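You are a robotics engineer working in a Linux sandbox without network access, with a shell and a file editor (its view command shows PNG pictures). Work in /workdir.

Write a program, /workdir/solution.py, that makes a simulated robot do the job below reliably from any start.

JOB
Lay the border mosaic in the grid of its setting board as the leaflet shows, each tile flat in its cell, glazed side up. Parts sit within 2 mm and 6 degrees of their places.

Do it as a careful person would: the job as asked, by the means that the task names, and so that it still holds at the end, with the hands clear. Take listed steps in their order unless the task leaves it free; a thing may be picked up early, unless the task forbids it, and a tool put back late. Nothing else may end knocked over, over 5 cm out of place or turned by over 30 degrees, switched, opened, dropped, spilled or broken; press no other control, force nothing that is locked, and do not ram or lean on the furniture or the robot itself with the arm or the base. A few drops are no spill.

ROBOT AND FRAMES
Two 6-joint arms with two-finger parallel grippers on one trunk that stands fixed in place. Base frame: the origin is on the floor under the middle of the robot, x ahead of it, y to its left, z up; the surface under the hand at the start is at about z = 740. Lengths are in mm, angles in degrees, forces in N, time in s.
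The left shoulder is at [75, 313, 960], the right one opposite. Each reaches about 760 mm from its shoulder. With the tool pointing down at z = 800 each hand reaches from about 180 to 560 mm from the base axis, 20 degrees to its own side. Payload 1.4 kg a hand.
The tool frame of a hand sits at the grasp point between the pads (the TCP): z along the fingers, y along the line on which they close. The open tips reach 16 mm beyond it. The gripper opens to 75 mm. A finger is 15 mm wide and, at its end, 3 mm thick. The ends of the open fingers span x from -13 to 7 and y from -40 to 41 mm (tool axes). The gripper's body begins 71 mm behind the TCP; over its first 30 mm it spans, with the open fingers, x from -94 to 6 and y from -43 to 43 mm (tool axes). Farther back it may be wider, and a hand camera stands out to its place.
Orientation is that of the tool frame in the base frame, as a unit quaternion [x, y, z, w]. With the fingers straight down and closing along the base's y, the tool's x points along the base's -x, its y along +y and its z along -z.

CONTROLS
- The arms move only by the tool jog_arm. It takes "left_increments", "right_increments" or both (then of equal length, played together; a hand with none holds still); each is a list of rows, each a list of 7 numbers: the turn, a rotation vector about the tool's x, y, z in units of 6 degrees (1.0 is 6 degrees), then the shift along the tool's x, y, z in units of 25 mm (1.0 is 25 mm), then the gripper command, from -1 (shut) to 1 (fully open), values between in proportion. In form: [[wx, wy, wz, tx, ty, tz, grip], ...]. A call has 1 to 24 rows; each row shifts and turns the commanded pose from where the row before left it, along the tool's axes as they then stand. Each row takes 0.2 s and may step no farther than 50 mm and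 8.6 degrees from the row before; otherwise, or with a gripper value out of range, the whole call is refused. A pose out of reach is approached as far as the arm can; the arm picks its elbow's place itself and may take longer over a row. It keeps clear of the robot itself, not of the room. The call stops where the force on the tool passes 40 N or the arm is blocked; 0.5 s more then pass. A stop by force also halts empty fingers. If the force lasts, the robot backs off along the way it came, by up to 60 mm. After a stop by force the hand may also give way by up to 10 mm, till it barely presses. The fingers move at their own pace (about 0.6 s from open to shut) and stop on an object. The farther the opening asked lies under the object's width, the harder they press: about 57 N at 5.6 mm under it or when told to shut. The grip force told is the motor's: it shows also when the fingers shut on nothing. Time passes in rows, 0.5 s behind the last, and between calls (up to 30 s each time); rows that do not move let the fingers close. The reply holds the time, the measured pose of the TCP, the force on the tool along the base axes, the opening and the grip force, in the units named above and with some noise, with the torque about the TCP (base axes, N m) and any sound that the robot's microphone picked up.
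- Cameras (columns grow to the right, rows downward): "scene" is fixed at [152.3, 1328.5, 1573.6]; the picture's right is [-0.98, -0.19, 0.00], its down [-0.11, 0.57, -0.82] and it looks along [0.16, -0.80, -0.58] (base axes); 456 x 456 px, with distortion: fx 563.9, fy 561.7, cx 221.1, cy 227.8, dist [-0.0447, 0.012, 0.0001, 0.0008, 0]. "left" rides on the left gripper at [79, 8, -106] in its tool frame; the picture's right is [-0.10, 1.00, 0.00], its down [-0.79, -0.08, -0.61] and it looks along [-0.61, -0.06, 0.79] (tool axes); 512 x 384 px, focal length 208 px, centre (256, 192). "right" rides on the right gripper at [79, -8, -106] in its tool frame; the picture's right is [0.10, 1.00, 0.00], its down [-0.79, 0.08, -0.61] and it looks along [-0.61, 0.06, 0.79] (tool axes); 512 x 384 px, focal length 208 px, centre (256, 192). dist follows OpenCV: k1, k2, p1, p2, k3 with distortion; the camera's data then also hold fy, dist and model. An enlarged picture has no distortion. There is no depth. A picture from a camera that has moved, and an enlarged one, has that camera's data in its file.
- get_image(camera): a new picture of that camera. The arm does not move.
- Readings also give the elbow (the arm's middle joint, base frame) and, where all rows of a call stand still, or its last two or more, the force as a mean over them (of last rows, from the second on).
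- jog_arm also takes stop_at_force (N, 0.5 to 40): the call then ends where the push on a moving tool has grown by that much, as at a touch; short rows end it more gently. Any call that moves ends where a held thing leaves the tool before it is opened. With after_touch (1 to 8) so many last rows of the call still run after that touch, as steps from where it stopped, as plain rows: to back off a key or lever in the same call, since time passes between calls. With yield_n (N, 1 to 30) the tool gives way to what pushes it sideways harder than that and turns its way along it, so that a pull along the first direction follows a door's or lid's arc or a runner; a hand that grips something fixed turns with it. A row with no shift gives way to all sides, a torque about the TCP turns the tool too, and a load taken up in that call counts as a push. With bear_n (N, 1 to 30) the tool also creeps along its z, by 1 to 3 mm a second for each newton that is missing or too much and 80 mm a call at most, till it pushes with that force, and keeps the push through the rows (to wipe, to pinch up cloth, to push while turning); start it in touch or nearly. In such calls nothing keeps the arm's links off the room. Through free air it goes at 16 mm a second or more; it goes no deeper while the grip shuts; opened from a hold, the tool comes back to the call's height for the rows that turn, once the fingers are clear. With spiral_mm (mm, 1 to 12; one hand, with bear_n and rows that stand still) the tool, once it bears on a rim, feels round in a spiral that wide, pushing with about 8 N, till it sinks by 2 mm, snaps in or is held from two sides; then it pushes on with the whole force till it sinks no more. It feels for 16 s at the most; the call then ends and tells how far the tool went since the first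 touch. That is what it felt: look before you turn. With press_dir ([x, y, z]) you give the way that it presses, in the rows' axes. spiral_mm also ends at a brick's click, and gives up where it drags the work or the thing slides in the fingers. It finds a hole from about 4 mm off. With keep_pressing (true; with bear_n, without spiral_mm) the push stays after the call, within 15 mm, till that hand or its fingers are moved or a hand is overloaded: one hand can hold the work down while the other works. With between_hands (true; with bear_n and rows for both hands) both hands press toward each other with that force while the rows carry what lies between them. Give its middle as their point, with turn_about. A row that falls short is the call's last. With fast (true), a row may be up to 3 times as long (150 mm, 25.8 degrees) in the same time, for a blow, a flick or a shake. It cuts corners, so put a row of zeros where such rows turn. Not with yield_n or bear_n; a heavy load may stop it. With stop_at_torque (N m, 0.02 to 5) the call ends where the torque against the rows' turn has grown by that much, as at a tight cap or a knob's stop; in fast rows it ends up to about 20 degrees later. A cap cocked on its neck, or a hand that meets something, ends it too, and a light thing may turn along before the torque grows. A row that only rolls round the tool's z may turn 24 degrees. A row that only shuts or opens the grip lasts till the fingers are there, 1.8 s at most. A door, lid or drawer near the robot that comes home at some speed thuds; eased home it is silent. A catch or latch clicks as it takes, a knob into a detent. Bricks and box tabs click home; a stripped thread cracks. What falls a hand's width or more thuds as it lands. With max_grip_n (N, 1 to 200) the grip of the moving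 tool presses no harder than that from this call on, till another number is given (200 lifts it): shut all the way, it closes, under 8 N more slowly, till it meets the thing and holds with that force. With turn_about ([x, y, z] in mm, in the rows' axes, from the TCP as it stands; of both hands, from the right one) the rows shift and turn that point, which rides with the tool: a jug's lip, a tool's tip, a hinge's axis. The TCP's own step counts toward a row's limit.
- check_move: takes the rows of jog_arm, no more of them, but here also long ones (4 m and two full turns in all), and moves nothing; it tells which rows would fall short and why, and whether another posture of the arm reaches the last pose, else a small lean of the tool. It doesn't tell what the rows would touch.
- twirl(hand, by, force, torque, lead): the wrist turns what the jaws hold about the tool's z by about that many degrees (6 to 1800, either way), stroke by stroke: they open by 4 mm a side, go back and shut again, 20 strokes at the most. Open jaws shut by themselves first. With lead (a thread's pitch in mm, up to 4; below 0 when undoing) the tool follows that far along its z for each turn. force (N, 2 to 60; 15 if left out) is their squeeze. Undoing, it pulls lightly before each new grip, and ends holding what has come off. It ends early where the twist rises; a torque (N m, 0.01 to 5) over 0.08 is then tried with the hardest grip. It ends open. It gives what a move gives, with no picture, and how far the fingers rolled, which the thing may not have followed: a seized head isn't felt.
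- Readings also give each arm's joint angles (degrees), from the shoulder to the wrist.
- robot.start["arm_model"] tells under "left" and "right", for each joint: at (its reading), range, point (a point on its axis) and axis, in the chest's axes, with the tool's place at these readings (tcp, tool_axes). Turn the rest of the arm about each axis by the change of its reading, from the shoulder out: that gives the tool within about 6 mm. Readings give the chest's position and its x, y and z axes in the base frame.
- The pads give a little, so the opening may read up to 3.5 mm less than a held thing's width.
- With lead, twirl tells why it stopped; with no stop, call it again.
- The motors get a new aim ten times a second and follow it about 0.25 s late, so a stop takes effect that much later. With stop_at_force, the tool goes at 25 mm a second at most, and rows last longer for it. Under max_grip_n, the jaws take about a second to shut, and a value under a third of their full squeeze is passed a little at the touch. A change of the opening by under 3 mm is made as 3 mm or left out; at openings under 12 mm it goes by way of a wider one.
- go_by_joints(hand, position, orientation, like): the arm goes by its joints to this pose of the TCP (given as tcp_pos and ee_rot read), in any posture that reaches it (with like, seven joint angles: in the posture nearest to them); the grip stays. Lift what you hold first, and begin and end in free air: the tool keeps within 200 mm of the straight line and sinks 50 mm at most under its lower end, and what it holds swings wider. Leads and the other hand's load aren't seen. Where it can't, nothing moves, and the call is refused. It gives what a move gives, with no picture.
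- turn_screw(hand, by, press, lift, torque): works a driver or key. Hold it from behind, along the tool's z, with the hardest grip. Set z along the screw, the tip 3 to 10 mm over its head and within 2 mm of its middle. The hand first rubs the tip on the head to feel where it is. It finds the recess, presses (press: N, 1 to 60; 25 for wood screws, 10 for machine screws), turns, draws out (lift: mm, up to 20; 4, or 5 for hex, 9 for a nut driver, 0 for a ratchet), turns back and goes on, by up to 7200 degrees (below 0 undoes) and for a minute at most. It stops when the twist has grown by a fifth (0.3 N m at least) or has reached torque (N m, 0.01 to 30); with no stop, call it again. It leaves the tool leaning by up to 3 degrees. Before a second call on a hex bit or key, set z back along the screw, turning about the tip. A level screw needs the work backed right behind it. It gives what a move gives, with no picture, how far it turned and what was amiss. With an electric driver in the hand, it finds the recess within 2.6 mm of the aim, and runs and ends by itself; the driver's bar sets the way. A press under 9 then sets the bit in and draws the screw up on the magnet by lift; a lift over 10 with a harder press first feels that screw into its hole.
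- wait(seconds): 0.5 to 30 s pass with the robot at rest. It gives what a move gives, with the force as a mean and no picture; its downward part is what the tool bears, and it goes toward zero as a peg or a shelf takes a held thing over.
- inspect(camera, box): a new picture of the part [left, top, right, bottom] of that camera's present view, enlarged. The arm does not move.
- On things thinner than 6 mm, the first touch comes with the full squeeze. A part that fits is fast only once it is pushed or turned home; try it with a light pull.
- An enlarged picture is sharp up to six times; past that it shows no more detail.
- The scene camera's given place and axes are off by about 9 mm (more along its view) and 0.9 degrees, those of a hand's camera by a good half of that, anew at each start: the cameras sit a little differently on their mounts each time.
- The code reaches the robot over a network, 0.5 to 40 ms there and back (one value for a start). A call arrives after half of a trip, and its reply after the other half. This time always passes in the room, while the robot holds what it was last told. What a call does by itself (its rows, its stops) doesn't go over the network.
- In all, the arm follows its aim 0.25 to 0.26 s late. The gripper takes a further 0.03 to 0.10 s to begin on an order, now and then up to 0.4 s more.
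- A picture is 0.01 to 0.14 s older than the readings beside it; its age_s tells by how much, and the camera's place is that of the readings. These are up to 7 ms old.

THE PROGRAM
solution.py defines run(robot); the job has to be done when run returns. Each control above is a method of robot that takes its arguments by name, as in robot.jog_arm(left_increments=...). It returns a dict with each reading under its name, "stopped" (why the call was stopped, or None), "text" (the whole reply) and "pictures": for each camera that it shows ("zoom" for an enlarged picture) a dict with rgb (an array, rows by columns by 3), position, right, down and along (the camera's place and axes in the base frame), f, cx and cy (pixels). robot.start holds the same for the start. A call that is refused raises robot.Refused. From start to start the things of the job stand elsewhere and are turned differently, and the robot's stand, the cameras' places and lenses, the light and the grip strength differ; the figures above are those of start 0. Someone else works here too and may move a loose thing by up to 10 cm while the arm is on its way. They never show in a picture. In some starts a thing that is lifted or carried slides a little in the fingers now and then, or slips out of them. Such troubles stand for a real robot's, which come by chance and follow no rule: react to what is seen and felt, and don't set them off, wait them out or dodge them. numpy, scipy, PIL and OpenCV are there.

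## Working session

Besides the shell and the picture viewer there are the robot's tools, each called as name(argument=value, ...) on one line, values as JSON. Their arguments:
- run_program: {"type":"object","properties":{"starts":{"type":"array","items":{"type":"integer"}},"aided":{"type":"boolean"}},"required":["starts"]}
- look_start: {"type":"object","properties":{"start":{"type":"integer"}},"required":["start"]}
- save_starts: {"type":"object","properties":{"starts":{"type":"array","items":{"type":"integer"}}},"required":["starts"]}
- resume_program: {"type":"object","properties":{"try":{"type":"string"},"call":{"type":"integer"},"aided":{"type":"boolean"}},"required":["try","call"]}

Start 0 reads:
time_s: 0.0
left_tcp_pos: [233.1, 497.1, 962.7]
left_ee_rot: [-0.001, 1.0, 0.004, 0.0]
left_contact_force: [0.5, 0.9, -0.4]
left_moment: [0.01, -0.02, 0.01]
left_width: 74.9
left_grasp_force: 0.1
left_joint angles: [-42.1, 4.5, 0.0, 103.9, 71.4, 90.3, -41.9]
left_elbow: [90.1, 326.8, 1223.0]
right_tcp_pos: [315.4, -107.0, 963.0]
right_ee_rot: [-0.001, 1.0, 0.001, -0.003]
right_contact_force: [-0.8, -0.2, 0.8]
right_moment: [-0.01, 0.03, -0.04]
right_width: 74.9
right_grasp_force: 0.2
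right_joint angles: [32.7, 18.8, 0.0, 86.6, 74.8, 89.8, 32.7]
right_elbow: [148.0, -243.0, 1209.9]
chest position: [0.2, -0.1, 960.0]
chest axes: [[1.0, 0.0, 0.0], [0.0, 1.0, 0.0], [0.0, 0.0, 1.0]]
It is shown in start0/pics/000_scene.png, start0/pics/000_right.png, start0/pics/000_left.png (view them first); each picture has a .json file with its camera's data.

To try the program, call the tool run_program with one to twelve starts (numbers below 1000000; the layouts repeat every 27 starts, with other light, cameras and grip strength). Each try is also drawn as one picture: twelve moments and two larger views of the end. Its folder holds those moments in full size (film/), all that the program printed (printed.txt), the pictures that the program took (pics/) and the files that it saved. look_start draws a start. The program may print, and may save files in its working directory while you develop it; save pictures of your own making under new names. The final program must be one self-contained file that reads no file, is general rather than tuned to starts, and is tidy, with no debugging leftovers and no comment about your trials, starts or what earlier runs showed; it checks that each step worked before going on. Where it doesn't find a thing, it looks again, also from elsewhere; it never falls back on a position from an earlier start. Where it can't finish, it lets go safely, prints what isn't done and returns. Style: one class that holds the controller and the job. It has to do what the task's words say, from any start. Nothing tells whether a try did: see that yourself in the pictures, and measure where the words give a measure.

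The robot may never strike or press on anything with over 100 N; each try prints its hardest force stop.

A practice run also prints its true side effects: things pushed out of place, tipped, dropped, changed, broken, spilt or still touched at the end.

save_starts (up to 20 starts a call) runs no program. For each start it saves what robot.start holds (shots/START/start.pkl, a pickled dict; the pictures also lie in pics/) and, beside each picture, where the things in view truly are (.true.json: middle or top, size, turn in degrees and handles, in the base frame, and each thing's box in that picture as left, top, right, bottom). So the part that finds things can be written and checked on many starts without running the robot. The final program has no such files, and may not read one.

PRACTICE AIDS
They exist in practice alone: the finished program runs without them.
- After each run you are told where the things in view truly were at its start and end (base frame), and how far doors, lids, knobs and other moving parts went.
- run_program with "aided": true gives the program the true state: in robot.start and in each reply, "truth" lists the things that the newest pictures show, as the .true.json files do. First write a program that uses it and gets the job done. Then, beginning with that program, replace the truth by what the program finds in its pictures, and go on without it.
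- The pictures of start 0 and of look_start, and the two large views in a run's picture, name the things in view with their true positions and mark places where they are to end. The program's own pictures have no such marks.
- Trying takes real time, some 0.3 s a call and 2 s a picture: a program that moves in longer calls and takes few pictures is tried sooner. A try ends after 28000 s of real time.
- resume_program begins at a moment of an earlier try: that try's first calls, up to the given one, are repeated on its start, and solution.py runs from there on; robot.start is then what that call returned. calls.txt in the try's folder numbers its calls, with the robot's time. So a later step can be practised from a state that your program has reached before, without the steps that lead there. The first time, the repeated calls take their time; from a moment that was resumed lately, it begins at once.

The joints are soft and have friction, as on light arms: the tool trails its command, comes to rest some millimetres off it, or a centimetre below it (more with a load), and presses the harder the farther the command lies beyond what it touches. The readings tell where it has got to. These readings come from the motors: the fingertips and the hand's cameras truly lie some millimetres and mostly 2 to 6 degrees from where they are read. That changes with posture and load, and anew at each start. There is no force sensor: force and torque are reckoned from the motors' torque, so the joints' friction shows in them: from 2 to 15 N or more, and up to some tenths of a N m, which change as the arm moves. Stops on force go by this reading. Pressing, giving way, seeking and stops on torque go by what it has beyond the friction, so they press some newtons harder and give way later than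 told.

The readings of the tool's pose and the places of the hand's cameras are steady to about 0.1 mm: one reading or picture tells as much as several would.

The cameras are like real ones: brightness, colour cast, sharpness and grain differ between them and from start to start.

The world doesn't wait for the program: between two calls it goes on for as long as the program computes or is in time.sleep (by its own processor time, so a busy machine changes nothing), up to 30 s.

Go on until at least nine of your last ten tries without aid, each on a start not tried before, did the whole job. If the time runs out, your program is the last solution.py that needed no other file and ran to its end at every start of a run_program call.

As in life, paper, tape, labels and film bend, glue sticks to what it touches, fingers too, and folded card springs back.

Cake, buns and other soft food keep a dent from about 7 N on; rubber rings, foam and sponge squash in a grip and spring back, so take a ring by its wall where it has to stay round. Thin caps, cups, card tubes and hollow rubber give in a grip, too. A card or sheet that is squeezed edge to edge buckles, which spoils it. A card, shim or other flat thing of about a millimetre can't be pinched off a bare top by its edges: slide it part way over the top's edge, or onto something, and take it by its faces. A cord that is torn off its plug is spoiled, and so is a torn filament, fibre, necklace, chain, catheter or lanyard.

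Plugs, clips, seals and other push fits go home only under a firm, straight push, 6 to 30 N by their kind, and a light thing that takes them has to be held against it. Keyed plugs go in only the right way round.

```bash
cd /workdir; ls -laR . | head -50; for f in start0/pics/*.json; do echo $f; cat $f; echo; done; nproc; free -g; python3 --version
```

```text
.:
total 16
drwxr-xr-x  4 agent agent 4096 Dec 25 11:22 .
drwxr-xr-x 22 root  root  4096 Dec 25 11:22 ..
drwxr-xr-x  2 agent agent 4096 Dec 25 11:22 pics
drwxr-xr-x  3 agent agent 4096 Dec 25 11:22 start0

./pics:
total 8
drwxr-xr-x 2 agent agent 4096 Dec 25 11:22 .
drwxr-xr-x 4 agent agent 4096 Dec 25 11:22 ..

./start0:
total 12
drwxr-xr-x 3 agent agent 4096 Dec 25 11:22 .
drwxr-xr-x 4 agent agent 4096 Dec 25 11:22 ..
drwxr-xr-x 2 agent agent 4096 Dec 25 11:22 pics

./start0/pics:
total 824
drwxr-xr-x 2 agent agent   4096 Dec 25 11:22 .
drwxr-xr-x 3 agent agent   4096 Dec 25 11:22 ..
-rw-r--r-- 1 agent agent    197 Jan  1  1970 000_left.json
-rw-r--r-- 1 agent agent 262731 Jan  1  1970 000_left.png
-rw-r--r-- 1 agent agent    196 Jan  1  1970 000_right.json
-rw-r--r-- 1 agent agent 296788 Jan  1  1970 000_right.png
-rw-r--r-- 1 agent agent    274 Jan  1  1970 000_scene.json
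-rw-r--r-- 1 agent agent 256687 Jan  1  1970 000_scene.png
start0/pics/000_left.json
{"position": [153.5, 503.5, 1069.0], "right": [0.0938, 0.9956, 0.0063], "down": [0.7875, -0.0781, 0.6114], "along": [0.6092, -0.0524, -0.7913], "f": 207.8, "cx": 256.0, "cy": 192.0, "age_s": 0.082}
start0/pics/000_right.json
{"position": [236.5, -115.3, 1069.0], "right": [-0.1001, 0.995, 0.0015], "down": [0.7903, 0.0785, 0.6078], "along": [0.6045, 0.0621, -0.7941], "f": 207.8, "cx": 256.0, "cy": 192.0, "age_s": 0.077}
start0/pics/000_scene.json
{"position": [152.3, 1328.5, 1573.6], "right": [-0.9815, -0.1914, 0.0], "down": [-0.1104, 0.5663, -0.8167], "along": [0.1563, -0.8016, -0.577], "f": 563.9, "cx": 221.1, "cy": 227.8, "fy": 561.7, "dist": [-0.0447, 0.012, 0.0001, 0.0008, 0], "model": "radial", "age_s": 0.089}
2
               total        used        free      shared  buff/cache   available
Mem:               3           0           3           0           0           3
Swap:              0           0           0
Python 3.13.15
```

View /workdir/start0/pics/000_scene.png

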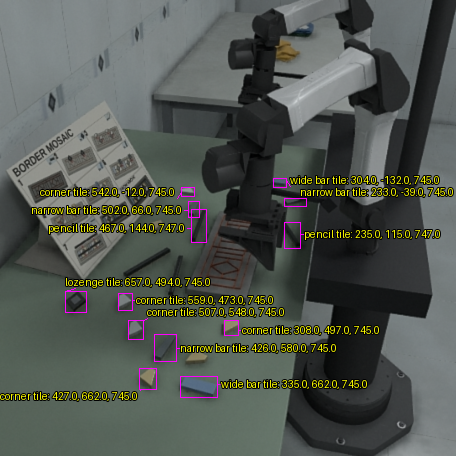

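View /workdir/start0/pics/000_right.png

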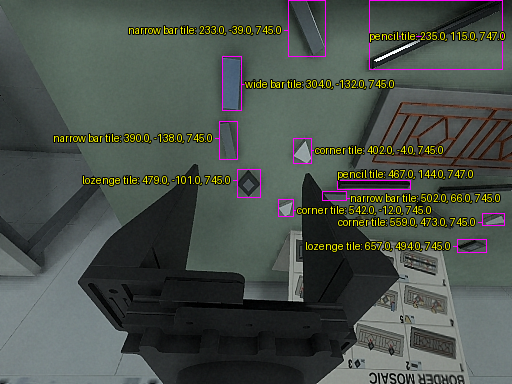

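View /workdir/start0/pics/000_left.png

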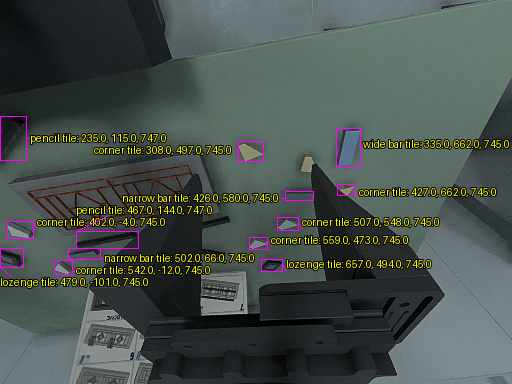

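save_starts(starts=[0,1,2,3,4,5,6,7,8,9,10,11,12,13])

```text
shots/0: start.pkl, pics/000_scene.true.json, pics/000_right.true.json, pics/000_left.true.json
shots/1: start.pkl, pics/000_scene.true.json, pics/000_right.true.json, pics/000_left.true.json
shots/2: start.pkl, pics/000_scene.true.json, pics/000_right.true.json, pics/000_left.true.json
shots/3: start.pkl, pics/000_scene.true.json, pics/000_right.true.json, pics/000_left.true.json
shots/4: start.pkl, pics/000_scene.true.json, pics/000_right.true.json, pics/000_left.true.json
shots/5: start.pkl, pics/000_scene.true.json, pics/000_right.true.json, pics/000_left.true.json
shots/6: start.pkl, pics/000_scene.true.json, pics/000_right.true.json, pics/000_left.true.json
shots/7: start.pkl, pics/000_scene.true.json, pics/000_right.true.json, pics/000_left.true.json
shots/8: start.pkl, pics/000_scene.true.json, pics/000_right.true.json, pics/000_left.true.json
shots/9: start.pkl, pics/000_scene.true.json, pics/000_right.true.json, pics/000_left.true.json
shots/10: start.pkl, pics/000_scene.true.json, pics/000_right.true.json, pics/000_left.true.json
shots/11: start.pkl, pics/000_scene.true.json, pics/000_right.true.json, pics/000_left.true.json
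shots/12: start.pkl, pics/000_scene.true.json, pics/000_right.true.json, pics/000_left.true.json
shots/13: start.pkl, pics/000_scene.true.json, pics/000_right.true.json, pics/000_left.true.json
```

look_start(start=1)

```text
time_s: 0.0
left_tcp_pos: [299.9, 398.6, 960.5]
left_ee_rot: [-0.002, 1.0, 0.005, 0.0]
left_contact_force: [1.2, 0.6, 0.4]
left_moment: [0.02, 0.02, 0.04]
left_width: 75.2
left_grasp_force: 0.1
left_joint angles: [-18.9, 6.2, 0.0, 102.5, 71.1, 90.5, -18.7]
left_elbow: [105.9, 316.0, 1221.9]
right_tcp_pos: [311.7, -241.4, 962.5]
right_ee_rot: [-0.002, 1.0, 0.002, -0.001]
right_contact_force: [0.4, -0.8, -1.2]
right_moment: [-0.01, -0.05, 0.02]
right_width: 75.2
right_grasp_force: 0.1
right_joint angles: [11.1, 6.6, 0.0, 101.6, 71.8, 89.8, 11.0]
right_elbow: [109.1, -290.0, 1222.1]
chest position: [0.0, 0.1, 959.9]
chest axes: [[1.0, 0.0, 0.0], [0.0, 1.0, 0.0], [0.0, 0.0, 1.0]]
pictures: runs/002_start1/pics/000_scene.png, runs/002_start1/pics/000_right.png, runs/002_start1/pics/000_left.png
```

```bash
cd /workdir; ls -R shots/0 runs; cat shots/0/pics/000_scene.true.json; echo; cat shots/0/pics/000_right.true.json; echo; python3 -c "
import pickle,numpy as np
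d=pickle.load(open('shots/0/start.pkl','rb'))
for k,v in d.items():
    if k=='pictures':
        for c,p in v.items(): print(c,{a:(b.shape if hasattr(b,'shape') else b) for a,b in p.items()})
    else: print(k,repr(v))
"
```

```text
runs:
002_start1

runs/002_start1:
pics

runs/002_start1/pics:
000_left.json
000_left.png
000_right.json
000_right.png
000_scene.json
000_scene.png

shots/0:
pics
start.pkl

shots/0/pics:
000_left.json
000_left.png
000_left.true.json
000_right.json
000_right.png
000_right.true.json
000_scene.json
000_scene.png
000_scene.true.json
{"time_s": 0.0, "things": [{"name": "wide bar tile", "centre": [304.0, -132.0, 745.0], "size": [24.0, 64.0, 11.0], "yaw": 87.0, "tilt": 0, "foot_top_z": [740.0, 751.0], "box": [273, 178, 286, 187]}, {"name": "lozenge tile", "centre": [479.0, -101.0, 745.0], "size": [44.0, 62.0, 11.0], "yaw": -88.0, "tilt": 0, "foot_top_z": [740.0, 751.0]}, {"name": "narrow bar tile", "centre": [426.0, 580.0, 745.0], "size": [16.0, 64.0, 11.0], "yaw": -11.0, "tilt": 0, "foot_top_z": [740.0, 751.0], "box": [154, 334, 176, 361]}, {"name": "narrow bar tile", "centre": [502.0, 66.0, 745.0], "size": [16.0, 64.0, 11.0], "yaw": -178.0, "tilt": 0, "foot_top_z": [740.0, 751.0], "box": [188, 201, 199, 217]}, {"name": "corner tile", "centre": [402.0, -4.0, 745.0], "size": [34.0, 30.0, 11.0], "yaw": 153.0, "tilt": 0, "foot_top_z": [740.0, 751.0]}, {"name": "corner tile", "centre": [542.0, -12.0, 745.0], "size": [34.0, 30.0, 11.0], "yaw": 125.0, "tilt": 0, "foot_top_z": [740.0, 751.0], "box": [181, 187, 194, 196]}, {"name": "corner tile", "centre": [308.0, 497.0, 745.0], "size": [34.0, 30.0, 11.0], "yaw": -77.0, "tilt": 0, "foot_top_z": [740.0, 751.0], "box": [224, 320, 238, 335]}, {"name": "corner tile", "centre": [427.0, 662.0, 745.0], "size":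 [34.0, 30.0, 11.0], "yaw": -29.0, "tilt": 0, "foot_top_z": [740.0, 751.0], "box": [139, 368, 156, 389]}, {"name": "pencil tile", "centre": [235.0, 115.0, 747.0], "size": [138.0, 12.0, 14.0], "yaw": 118.0, "tilt": 0, "foot_top_z": [740.0, 754.0], "box": [284, 222, 300, 248]}, {"name": "pencil tile", "centre": [467.0, 144.0, 747.0], "size": [138.0, 12.0, 14.0], "yaw": -88.0, "tilt": 0, "foot_top_z": [740.0, 754.0], "box": [191, 209, 206, 242]}, {"name": "wide bar tile", "centre": [335.0, 662.0, 745.0], "size": [24.0, 64.0, 11.0], "yaw": -96.0, "tilt": 0, "foot_top_z": [740.0, 751.0], "box": [180, 376, 217, 397]}, {"name": "lozenge tile", "centre": [657.0, 494.0, 745.0], "size": [44.0, 62.0, 11.0], "yaw": -165.0, "tilt": 0, "foot_top_z": [740.0, 751.0], "box": [65, 291, 86, 312]}, {"name": "narrow bar tile", "centre": [233.0, -39.0, 745.0], "size": [16.0, 64.0, 11.0], "yaw": -52.0, "tilt": 0, "foot_top_z": [740.0, 751.0], "box": [284, 198, 306, 206]}, {"name": "narrow bar tile", "centre": [390.0, -138.0, 745.0], "size": [16.0, 64.0, 11.0], "yaw": 100.0, "tilt": 0, "foot_top_z": [740.0, 751.0]}, {"name": "corner tile", "centre": [507.0, 548.0, 745.0], "size": [34.0, 30.0, 11.0], "yaw": 48.0, "tilt": 0, "foot_top_z": [740.0, 751.0], "box": [128, 320, 143, 339]}, {"name": "corner tile", "centre": [559.0, 473.0, 745.0], "size": [34.0, 30.0, 11.0], "yaw": 52.0, "tilt": 0, "foot_top_z": [740.0, 751.0], "box": [118, 293, 132, 310]}]}
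{"time_s": 0.0, "things": [{"name": "wide bar tile", "centre": [304.0, -132.0, 745.0], "size": [24.0, 64.0, 11.0], "yaw": 87.0, "tilt": 0, "foot_top_z": [740.0, 751.0], "box": [222, 56, 241, 110]}, {"name": "lozenge tile", "centre": [479.0, -101.0, 745.0], "size": [44.0, 62.0, 11.0], "yaw": -88.0, "tilt": 0, "foot_top_z": [740.0, 751.0], "box": [237, 169, 260, 197]}, {"name": "narrow bar tile", "centre": [426.0, 580.0, 745.0], "size": [16.0, 64.0, 11.0], "yaw": -11.0, "tilt": 0, "foot_top_z": [740.0, 751.0]}, {"name": "narrow bar tile", "centre": [502.0, 66.0, 745.0], "size": [16.0, 64.0, 11.0], "yaw": -178.0, "tilt": 0, "foot_top_z": [740.0, 751.0], "box": [322, 191, 346, 200]}, {"name": "corner tile", "centre": [402.0, -4.0, 745.0], "size": [34.0, 30.0, 11.0], "yaw": 153.0, "tilt": 0, "foot_top_z": [740.0, 751.0], "box": [293, 138, 311, 163]}, {"name": "corner tile", "centre": [542.0, -12.0, 745.0], "size": [34.0, 30.0, 11.0], "yaw": 125.0, "tilt": 0, "foot_top_z": [740.0, 751.0], "box": [278, 199, 293, 216]}, {"name": "corner tile", "centre": [308.0, 497.0, 745.0], "size": [34.0, 30.0, 11.0], "yaw": -77.0, "tilt": 0, "foot_top_z": [740.0, 751.0]}, {"name": "corner tile", "centre": [427.0, 662.0, 745.0], "size": [34.0, 30.0, 11.0], "yaw": -29.0, "tilt": 0, "foot_top_z": [740.0, 751.0]}, {"name": "pencil tile", "centre": [235.0, 115.0, 747.0], "size": [138.0, 12.0, 14.0], "yaw": 118.0, "tilt": 0, "foot_top_z": [740.0, 754.0], "box": [369, 0, 502, 69]}, {"name": "pencil tile", "centre": [467.0, 144.0, 747.0], "size": [138.0, 12.0, 14.0], "yaw": -88.0, "tilt": 0, "foot_top_z": [740.0, 754.0], "box": [337, 180, 410, 189]}, {"name": "wide bar tile", "centre": [335.0, 662.0, 745.0], "size": [24.0, 64.0, 11.0], "yaw": -96.0, "tilt": 0, "foot_top_z": [740.0, 751.0]}, {"name":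 "lozenge tile", "centre": [657.0, 494.0, 745.0], "size": [44.0, 62.0, 11.0], "yaw": -165.0, "tilt": 0, "foot_top_z": [740.0, 751.0], "box": [457, 239, 486, 252]}, {"name": "narrow bar tile", "centre": [233.0, -39.0, 745.0], "size": [16.0, 64.0, 11.0], "yaw": -52.0, "tilt": 0, "foot_top_z": [740.0, 751.0], "box": [288, 0, 325, 56]}, {"name": "narrow bar tile", "centre": [390.0, -138.0, 745.0], "size": [16.0, 64.0, 11.0], "yaw": 100.0, "tilt": 0, "foot_top_z": [740.0, 751.0], "box": [219, 121, 237, 159]}, {"name": "corner tile", "centre": [507.0, 548.0, 745.0], "size": [34.0, 30.0, 11.0], "yaw": 48.0, "tilt": 0, "foot_top_z": [740.0, 751.0]}, {"name": "corner tile", "centre": [559.0, 473.0, 745.0], "size": [34.0, 30.0, 11.0], "yaw": 52.0, "tilt": 0, "foot_top_z": [740.0, 751.0], "box": [482, 213, 504, 225]}]}
stopped None
text 'time_s: 0.0\nleft_tcp_pos: [233.1, 497.1, 962.7]\nleft_ee_rot: [-0.001, 1.0, 0.004, 0.0]\nleft_contact_force: [0.5, 0.9, -0.4]\nleft_moment: [0.01, -0.02, 0.01]\nleft_width: 74.9\nleft_grasp_force: 0.1\nleft_joint angles: [-42.1, 4.5, 0.0, 103.9, 71.4, 90.3, -41.9]\nleft_elbow: [90.1, 326.8, 1223.0]\nright_tcp_pos: [315.4, -107.0, 963.0]\nright_ee_rot: [-0.001, 1.0, 0.001, -0.003]\nright_contact_force: [-0.8, -0.2, 0.8]\nright_moment: [-0.01, 0.03, -0.04]\nright_width: 74.9\nright_grasp_force: 0.2\nright_joint angles: [32.7, 18.8, 0.0, 86.6, 74.8, 89.8, 32.7]\nright_elbow: [148.0, -243.0, 1209.9]\nchest position: [0.2, -0.1, 960.0]\nchest axes: [[1.0, 0.0, 0.0], [0.0, 1.0, 0.0], [0.0, 0.0, 1.0]]'
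time_s 0.0
left_tcp_pos [233.1, 497.1, 962.7]
left_ee_rot [-0.001, 1.0, 0.004, 0.0]
left_contact_force [0.5, 0.9, -0.4]
left_moment [0.01, -0.02, 0.01]
left_width 74.9
left_grasp_force 0.1
left_joint angles [-42.1, 4.5, 0.0, 103.9, 71.4, 90.3, -41.9]
left_elbow [90.1, 326.8, 1223.0]
right_tcp_pos [315.4, -107.0, 963.0]
right_ee_rot [-0.001, 1.0, 0.001, -0.003]
right_contact_force [-0.8, -0.2, 0.8]
right_moment [-0.01, 0.03, -0.04]
right_width 74.9
right_grasp_force 0.2
right_joint angles [32.7, 18.8, 0.0, 86.6, 74.8, 89.8, 32.7]
right_elbow [148.0, -243.0, 1209.9]
chest position [0.2, -0.1, 960.0]
chest axes [[1.0, 0.0, 0.0], [0.0, 1.0, 0.0], [0.0, 0.0, 1.0]]
scene {'position': (3,), 'right': (3,), 'down': (3,), 'along': (3,), 'f': 563.9, 'cx': 221.1, 'cy': 227.8, 'fy': 561.7, 'dist': (5,), 'model': 'radial', 'age_s': 0.089, 'rgb': (456, 456, 3)}
right {'position': (3,), 'right': (3,), 'down': (3,), 'along': (3,), 'f': 207.8, 'cx': 256.0, 'cy': 192.0, 'age_s': 0.077, 'rgb': (384, 512, 3)}
left {'position': (3,), 'right': (3,), 'down': (3,), 'along': (3,), 'f': 207.8, 'cx': 256.0, 'cy': 192.0, 'age_s': 0.082, 'rgb': (384, 512, 3)}
arm_model {'left': {'at': [-42.09, 4.5, 0.0, 103.89, 71.38, 90.28, -41.94], 'range': [[-148.0, 173.0], [-88.0, 118.0], [0.0, 0.0], [2.0, 175.0], [-88.0, 88.0], [2.0, 178.0], [-118.0, 118.0]], 'point': [[60.0, 300.0, -40.9], [74.9, 313.4, 0.0], [74.9, 313.4, 0.0], [90.2, 327.3, 263.2], [276.8, 495.8, 242.8], [306.3, 522.5, 169.0], [277.0, 496.2, 133.5]], 'axis': [[0.0, 0.0, -1.0], [-0.6703, 0.7421, 0.0], [0.0, 0.0, 0.0], [-0.6703, 0.7421, 0.0], [-0.6703, 0.7421, 0.0], [0.7421, 0.6703, 0.0041], [0.0003, -0.0064, 1.0]], 'slides': [False, False, False, False, False, False, False], 'tcp': [233.0, 497.0, 2.6], 'tool_axes': [[-1.0, -0.0026, 0.0003], [-0.0026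, 1.0, 0.0064], [-0.0003, 0.0064, -1.0]]}, 'right': {'at': [32.74, 18.8, 0.0, 86.57, 74.85, 89.76, 32.66], 'range': [[-148.0, 173.0], [-88.0, 118.0], [0.0, 0.0], [2.0, 175.0], [-88.0, 88.0], [2.0, 178.0], [-118.0, 118.0]], 'point': [[60.0, -300.0, -40.9], [76.8, -289.2, 0.0], [76.8, -289.2, 0.0], [148.4, -243.1, 249.9], [360.5, -106.8, 242.8], [393.5, -85.6, 168.6], [360.1, -106.9, 133.5]], 'axis': [[0.0, 0.0, 1.0], [-0.5408, 0.8412, 0.0], [0.0, 0.0, 0.0], [-0.5408, 0.8412, 0.0], [-0.5408, 0.8412, 0.0], [-0.8412, -0.5408, 0.0039], [-0.0055, 0.0014, -1.0]], 'slides': [False, False, False, False, False, False, False], 'tcp': [315.3, -106.8, 2.7], 'tool_axes': [[-1.0, -0.0013, 0.0055], [-0.0013, 1.0, 0.0014], [-0.0055, 0.0014, -1.0]]}}
```

View /workdir/runs/002_start1/pics/000_scene.png

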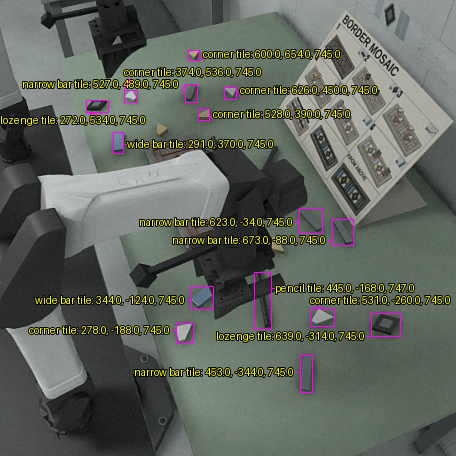

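```bash
cd /workdir; python3 -c "
from PIL import Image
W=Image.new('RGB',(456*4,456*4))
for i in range(14):
    W.paste(Image.open(f'shots/{i}/pics/000_scene.png'),((i%4)*456,(i//4)*456))
W.save('pics/scenes.png')
"
cat > solution.py <<'E'
def run(robot):
    robot.inspect(camera="scene", box=[0,95,170,285])
    robot.inspect(camera="scene", box=[10,130,90,210])
    robot.inspect(camera="scene", box=[70,110,150,190])
    robot.inspect(camera="scene", box=[40,190,120,280])
    robot.inspect(camera="scene", box=[90,160,170,240])
    robot.inspect(camera="scene", box=[170,210,280,320])
    robot.inspect(camera="right", box=[330,70,512,200])
    robot.inspect(camera="left", box=[0,130,230,250])
    r=robot.inspect(camera="right", box=[280,220,480,384])
    print(r)
E
```

```text
(no output)
```

run_program(starts=[0], aided=true)

```text
start 0: the program ran to its end; ended at 0 s after 9 calls; force stops 0; side effects: none; picture: runs/003_start0/film.png
truly, at the start (base frame, mm): wide bar tile middle [304.0, -132.0, 745.0], turned 87.0 degrees; lozenge tile middle [479.0, -101.0, 745.0], turned -88.0 degrees; narrow bar tile middle [426.0, 580.0, 745.0], turned -11.0 degrees; narrow bar tile middle [502.0, 66.0, 745.0], turned -178.0 degrees; corner tile middle [402.0, -4.0, 745.0], turned 153.0 degrees; corner tile middle [542.0, -12.0, 745.0], turned 125.0 degrees; corner tile middle [308.0, 497.0, 745.0], turned -77.0 degrees; corner tile middle [427.0, 662.0, 745.0], turned -29.0 degrees; pencil tile middle [235.0, 115.0, 747.0], turned 118.0 degrees; pencil tile middle [467.0, 144.0, 747.0], turned -88.0 degrees; wide bar tile middle [335.0, 662.0, 745.0], turned -96.0 degrees; lozenge tile middle [657.0, 494.0, 745.0], turned -165.0 degrees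; narrow bar tile middle [233.0, -39.0, 745.0], turned -52.0 degrees; narrow bar tile middle [390.0, -138.0, 745.0], turned 100.0 degrees; corner tile middle [507.0, 548.0, 745.0], turned 48.0 degrees; corner tile middle [559.0, 473.0, 745.0], turned 52.0 degrees
truly, at the end (base frame, mm): wide bar tile middle [304.0, -132.0, 745.0], turned 87.0 degrees; lozenge tile middle [479.0, -101.0, 745.0], turned -88.0 degrees; narrow bar tile middle [426.0, 580.0, 745.0], turned -11.0 degrees; narrow bar tile middle [502.0, 66.0, 745.0], turned -178.0 degrees; corner tile middle [402.0, -4.0, 745.0], turned 153.0 degrees; corner tile middle [542.0, -12.0, 745.0], turned 125.0 degrees; corner tile middle [308.0, 497.0, 745.0], turned -77.0 degrees; corner tile middle [427.0, 662.0, 745.0], turned -29.0 degrees; pencil tile middle [235.0, 115.0, 747.0], turned 118.0 degrees; pencil tile middle [467.0, 144.0, 747.0], turned -88.0 degrees; wide bar tile middle [335.0, 662.0, 745.0], turned -96.0 degrees; lozenge tile middle [657.0, 494.0, 745.0], turned -165.0 degrees; narrow bar tile middle [233.0, -39.0, 745.0], turned -52.0 degrees; narrow bar tile middle [390.0, -138.0, 745.0], turned 100.0 degrees; corner tile middle [507.0, 548.0, 745.0], turned 48.0 degrees; corner tile middle [559.0, 473.0, 745.0], turned 52.0 degrees
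], 'yaw': -29.0, 'tilt': 0, 'foot_top_z': [740.0, 751.0]}, {'name': 'pencil tile', 'centre': [235.0, 115.0, 747.0], 'size': [138.0, 12.0, 14.0], 'yaw': 118.0, 'tilt': 0, 'foot_top_z': [740.0, 754.0]}, {'name': 'pencil tile', 'centre': [467.0, 144.0, 747.0], 'size': [138.0, 12.0, 14.0], 'yaw': -88.0, 'tilt': 0, 'foot_top_z': [740.0, 754.0]}, {'name': 'wide bar tile', 'centre': [335.0, 662.0, 745.0], 'size': [24.0, 64.0, 11.0], 'yaw': -96.0, 'tilt': 0, 'foot_top_z': [740.0, 751.0]}, {'name': 'lozenge tile', 'centre': [657.0, 494.0, 745.0], 'size': [44.0, 62.0, 11.0], 'yaw': -165.0, 'tilt': 0, 'foot_top_z': [740.0, 751.0]}, {'name': 'narrow bar tile', 'centre': [233.0, -39.0, 745.0], 'size': [16.0, 64.0, 11.0], 'yaw': -52.0, 'tilt': 0, 'foot_top_z': [740.0, 751.0]}, {'name': 'narrow bar tile', 'centre': [390.0, -138.0, 745.0], 'size': [16.0, 64.0, 11.0], 'yaw': 100.0, 'tilt': 0, 'foot_top_z': [740.0, 751.0]}, {'name': 'corner tile', 'centre': [507.0, 548.0, 745.0], 'size': [34.0, 30.0, 11.0], 'yaw': 48.0, 'tilt': 0, 'foot_top_z': [740.0, 751.0]}, {'name': 'corner tile', 'centre': [559.0, 473.0, 745.0], 'size': [34.0, 30.0, 11.0], 'yaw': 52.0, 'tilt': 0, 'foot_top_z': [740.0, 751.0]}], 'pictures': {'zoom': {'position': array([ 236.5, -115.3, 1069. ]), 'right': array([-0.1003,  0.995 ,  0.0016]), 'down': array([0.7903, 0.0787, 0.6077]), 'along': array([ 0.6045,  0.0623, -0.7942]), 'f': 486.5, 'cx': -34.3, 'cy': -65.6, 'age_s': 0.093, 'rgb': array([[[ 81,  98,  90],
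        [ 82,  99,  91],
        [ 80,  98,  88],
        ...,
        [ 84,  94,  93],
        [ 79,  88,  88],
        [ 72,  82,  82]],

       [[ 81,  97,  89],
        [ 82,  99,  90],
        [ 82,  98,  89],
        ...,
        [ 82,  93,  91],
        [ 78,  87,  85],
        [ 70,  79,  81]],

       [[ 80,  96,  89],
        [ 81,  99,  88],
        [ 80,  98,  87],
        ...,
        [ 76,  86,  83],
        [ 92, 102, 100],
        [ 89,  98,  99]],

       ...,

       [[ 28,  30,  32],
        [ 28,  30,  31],
        [ 28,  30,  29],
        ...,
        [115, 126, 128],
        [116, 127, 128],
        [117, 127, 128]],

       [[ 28,  31,  33],
        [ 28,  29,  32],
        [ 28,  30,  30],
        ...,
        [115, 128, 131],
        [114, 126, 128],
        [115, 127, 127]],

       [[ 29,  33,  34],
        [ 28,  29,  32],
        [ 29,  29,  31],
        ...,
        [113, 129, 128],
        [113, 127, 127],
        [115, 127, 127]]], shape=(384, 512, 3), dtype=uint8)}}}
```

View /workdir/pics/scenes.png

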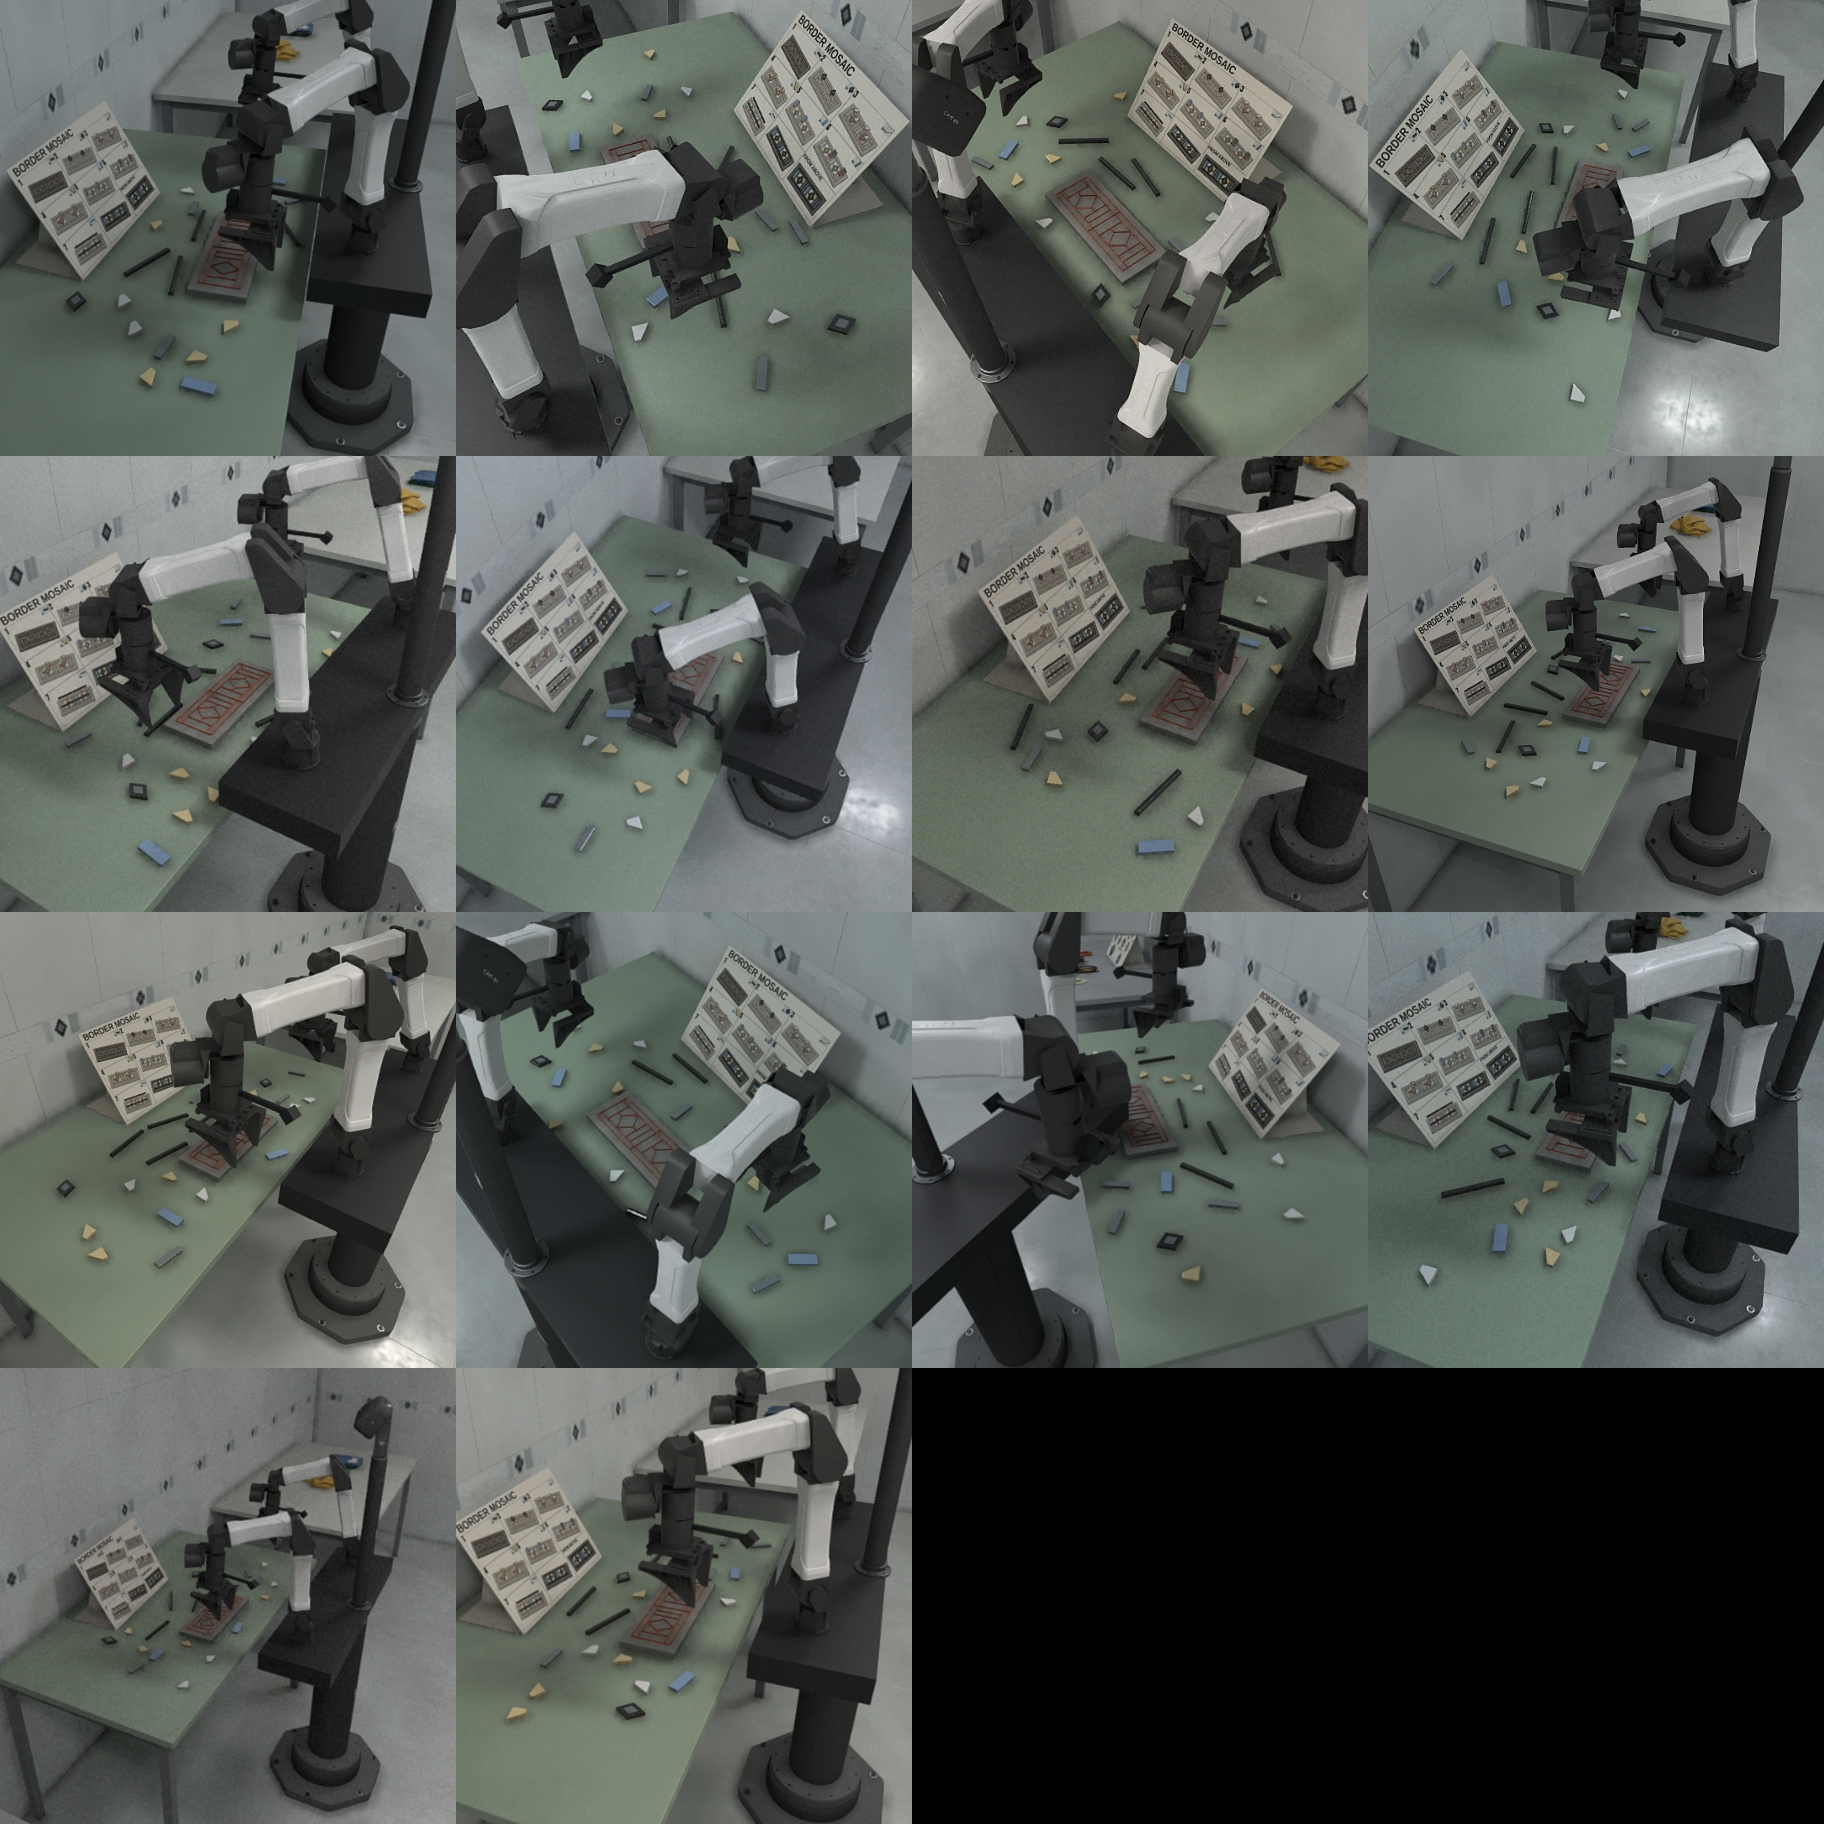

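```bash
cd /workdir; ls -R runs/003_start0; cat runs/003_start0/calls.txt; python3 -c "
from PIL import Image
import glob
fs=sorted(glob.glob('runs/003_start0/pics/*zoom*.png'))
print(fs)
W=Image.new('RGB',(512*3,456*3))
for i,f in enumerate(fs):
    im=Image.open(f);print(im.size)
    W.paste(im,((i%3)*512,(i//3)*456))
W.save('pics/z.png')
"
```

```text
runs/003_start0:
calls.txt
film
film.png
pics
printed.txt
solution.py

runs/003_start0/film:
00_0s.png
01_0s.png
02_0s.png
03_0s.png
04_0s.png
05_0s.png
06_0s.png
07_0s.png
08_0s.png
09_0s.png
10_0s.png
11_0s.png

runs/003_start0/pics:
000_left.json
000_left.png
000_right.json
000_right.png
000_scene.json
000_scene.png
001_zoom.json
001_zoom.png
002_zoom.json
002_zoom.png
003_zoom.json
003_zoom.png
004_zoom.json
004_zoom.png
005_zoom.json
005_zoom.png
006_zoom.json
006_zoom.png
007_zoom.json
007_zoom.png
008_zoom.json
008_zoom.png
009_zoom.json
009_zoom.png
1 0.0 s inspect
2 0.1 s inspect
3 0.1 s inspect
4 0.1 s inspect
5 0.1 s inspect
6 0.2 s inspect
7 0.2 s inspect
8 0.2 s inspect
9 0.2 s inspect
['runs/003_start0/pics/001_zoom.png', 'runs/003_start0/pics/002_zoom.png', 'runs/003_start0/pics/003_zoom.png', 'runs/003_start0/pics/004_zoom.png', 'runs/003_start0/pics/005_zoom.png', 'runs/003_start0/pics/006_zoom.png', 'runs/003_start0/pics/007_zoom.png', 'runs/003_start0/pics/008_zoom.png', 'runs/003_start0/pics/009_zoom.png']
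(456, 456)
(456, 456)
(456, 456)
(456, 456)
(456, 456)
(456, 456)
(512, 384)
(512, 384)
(512, 384)
```

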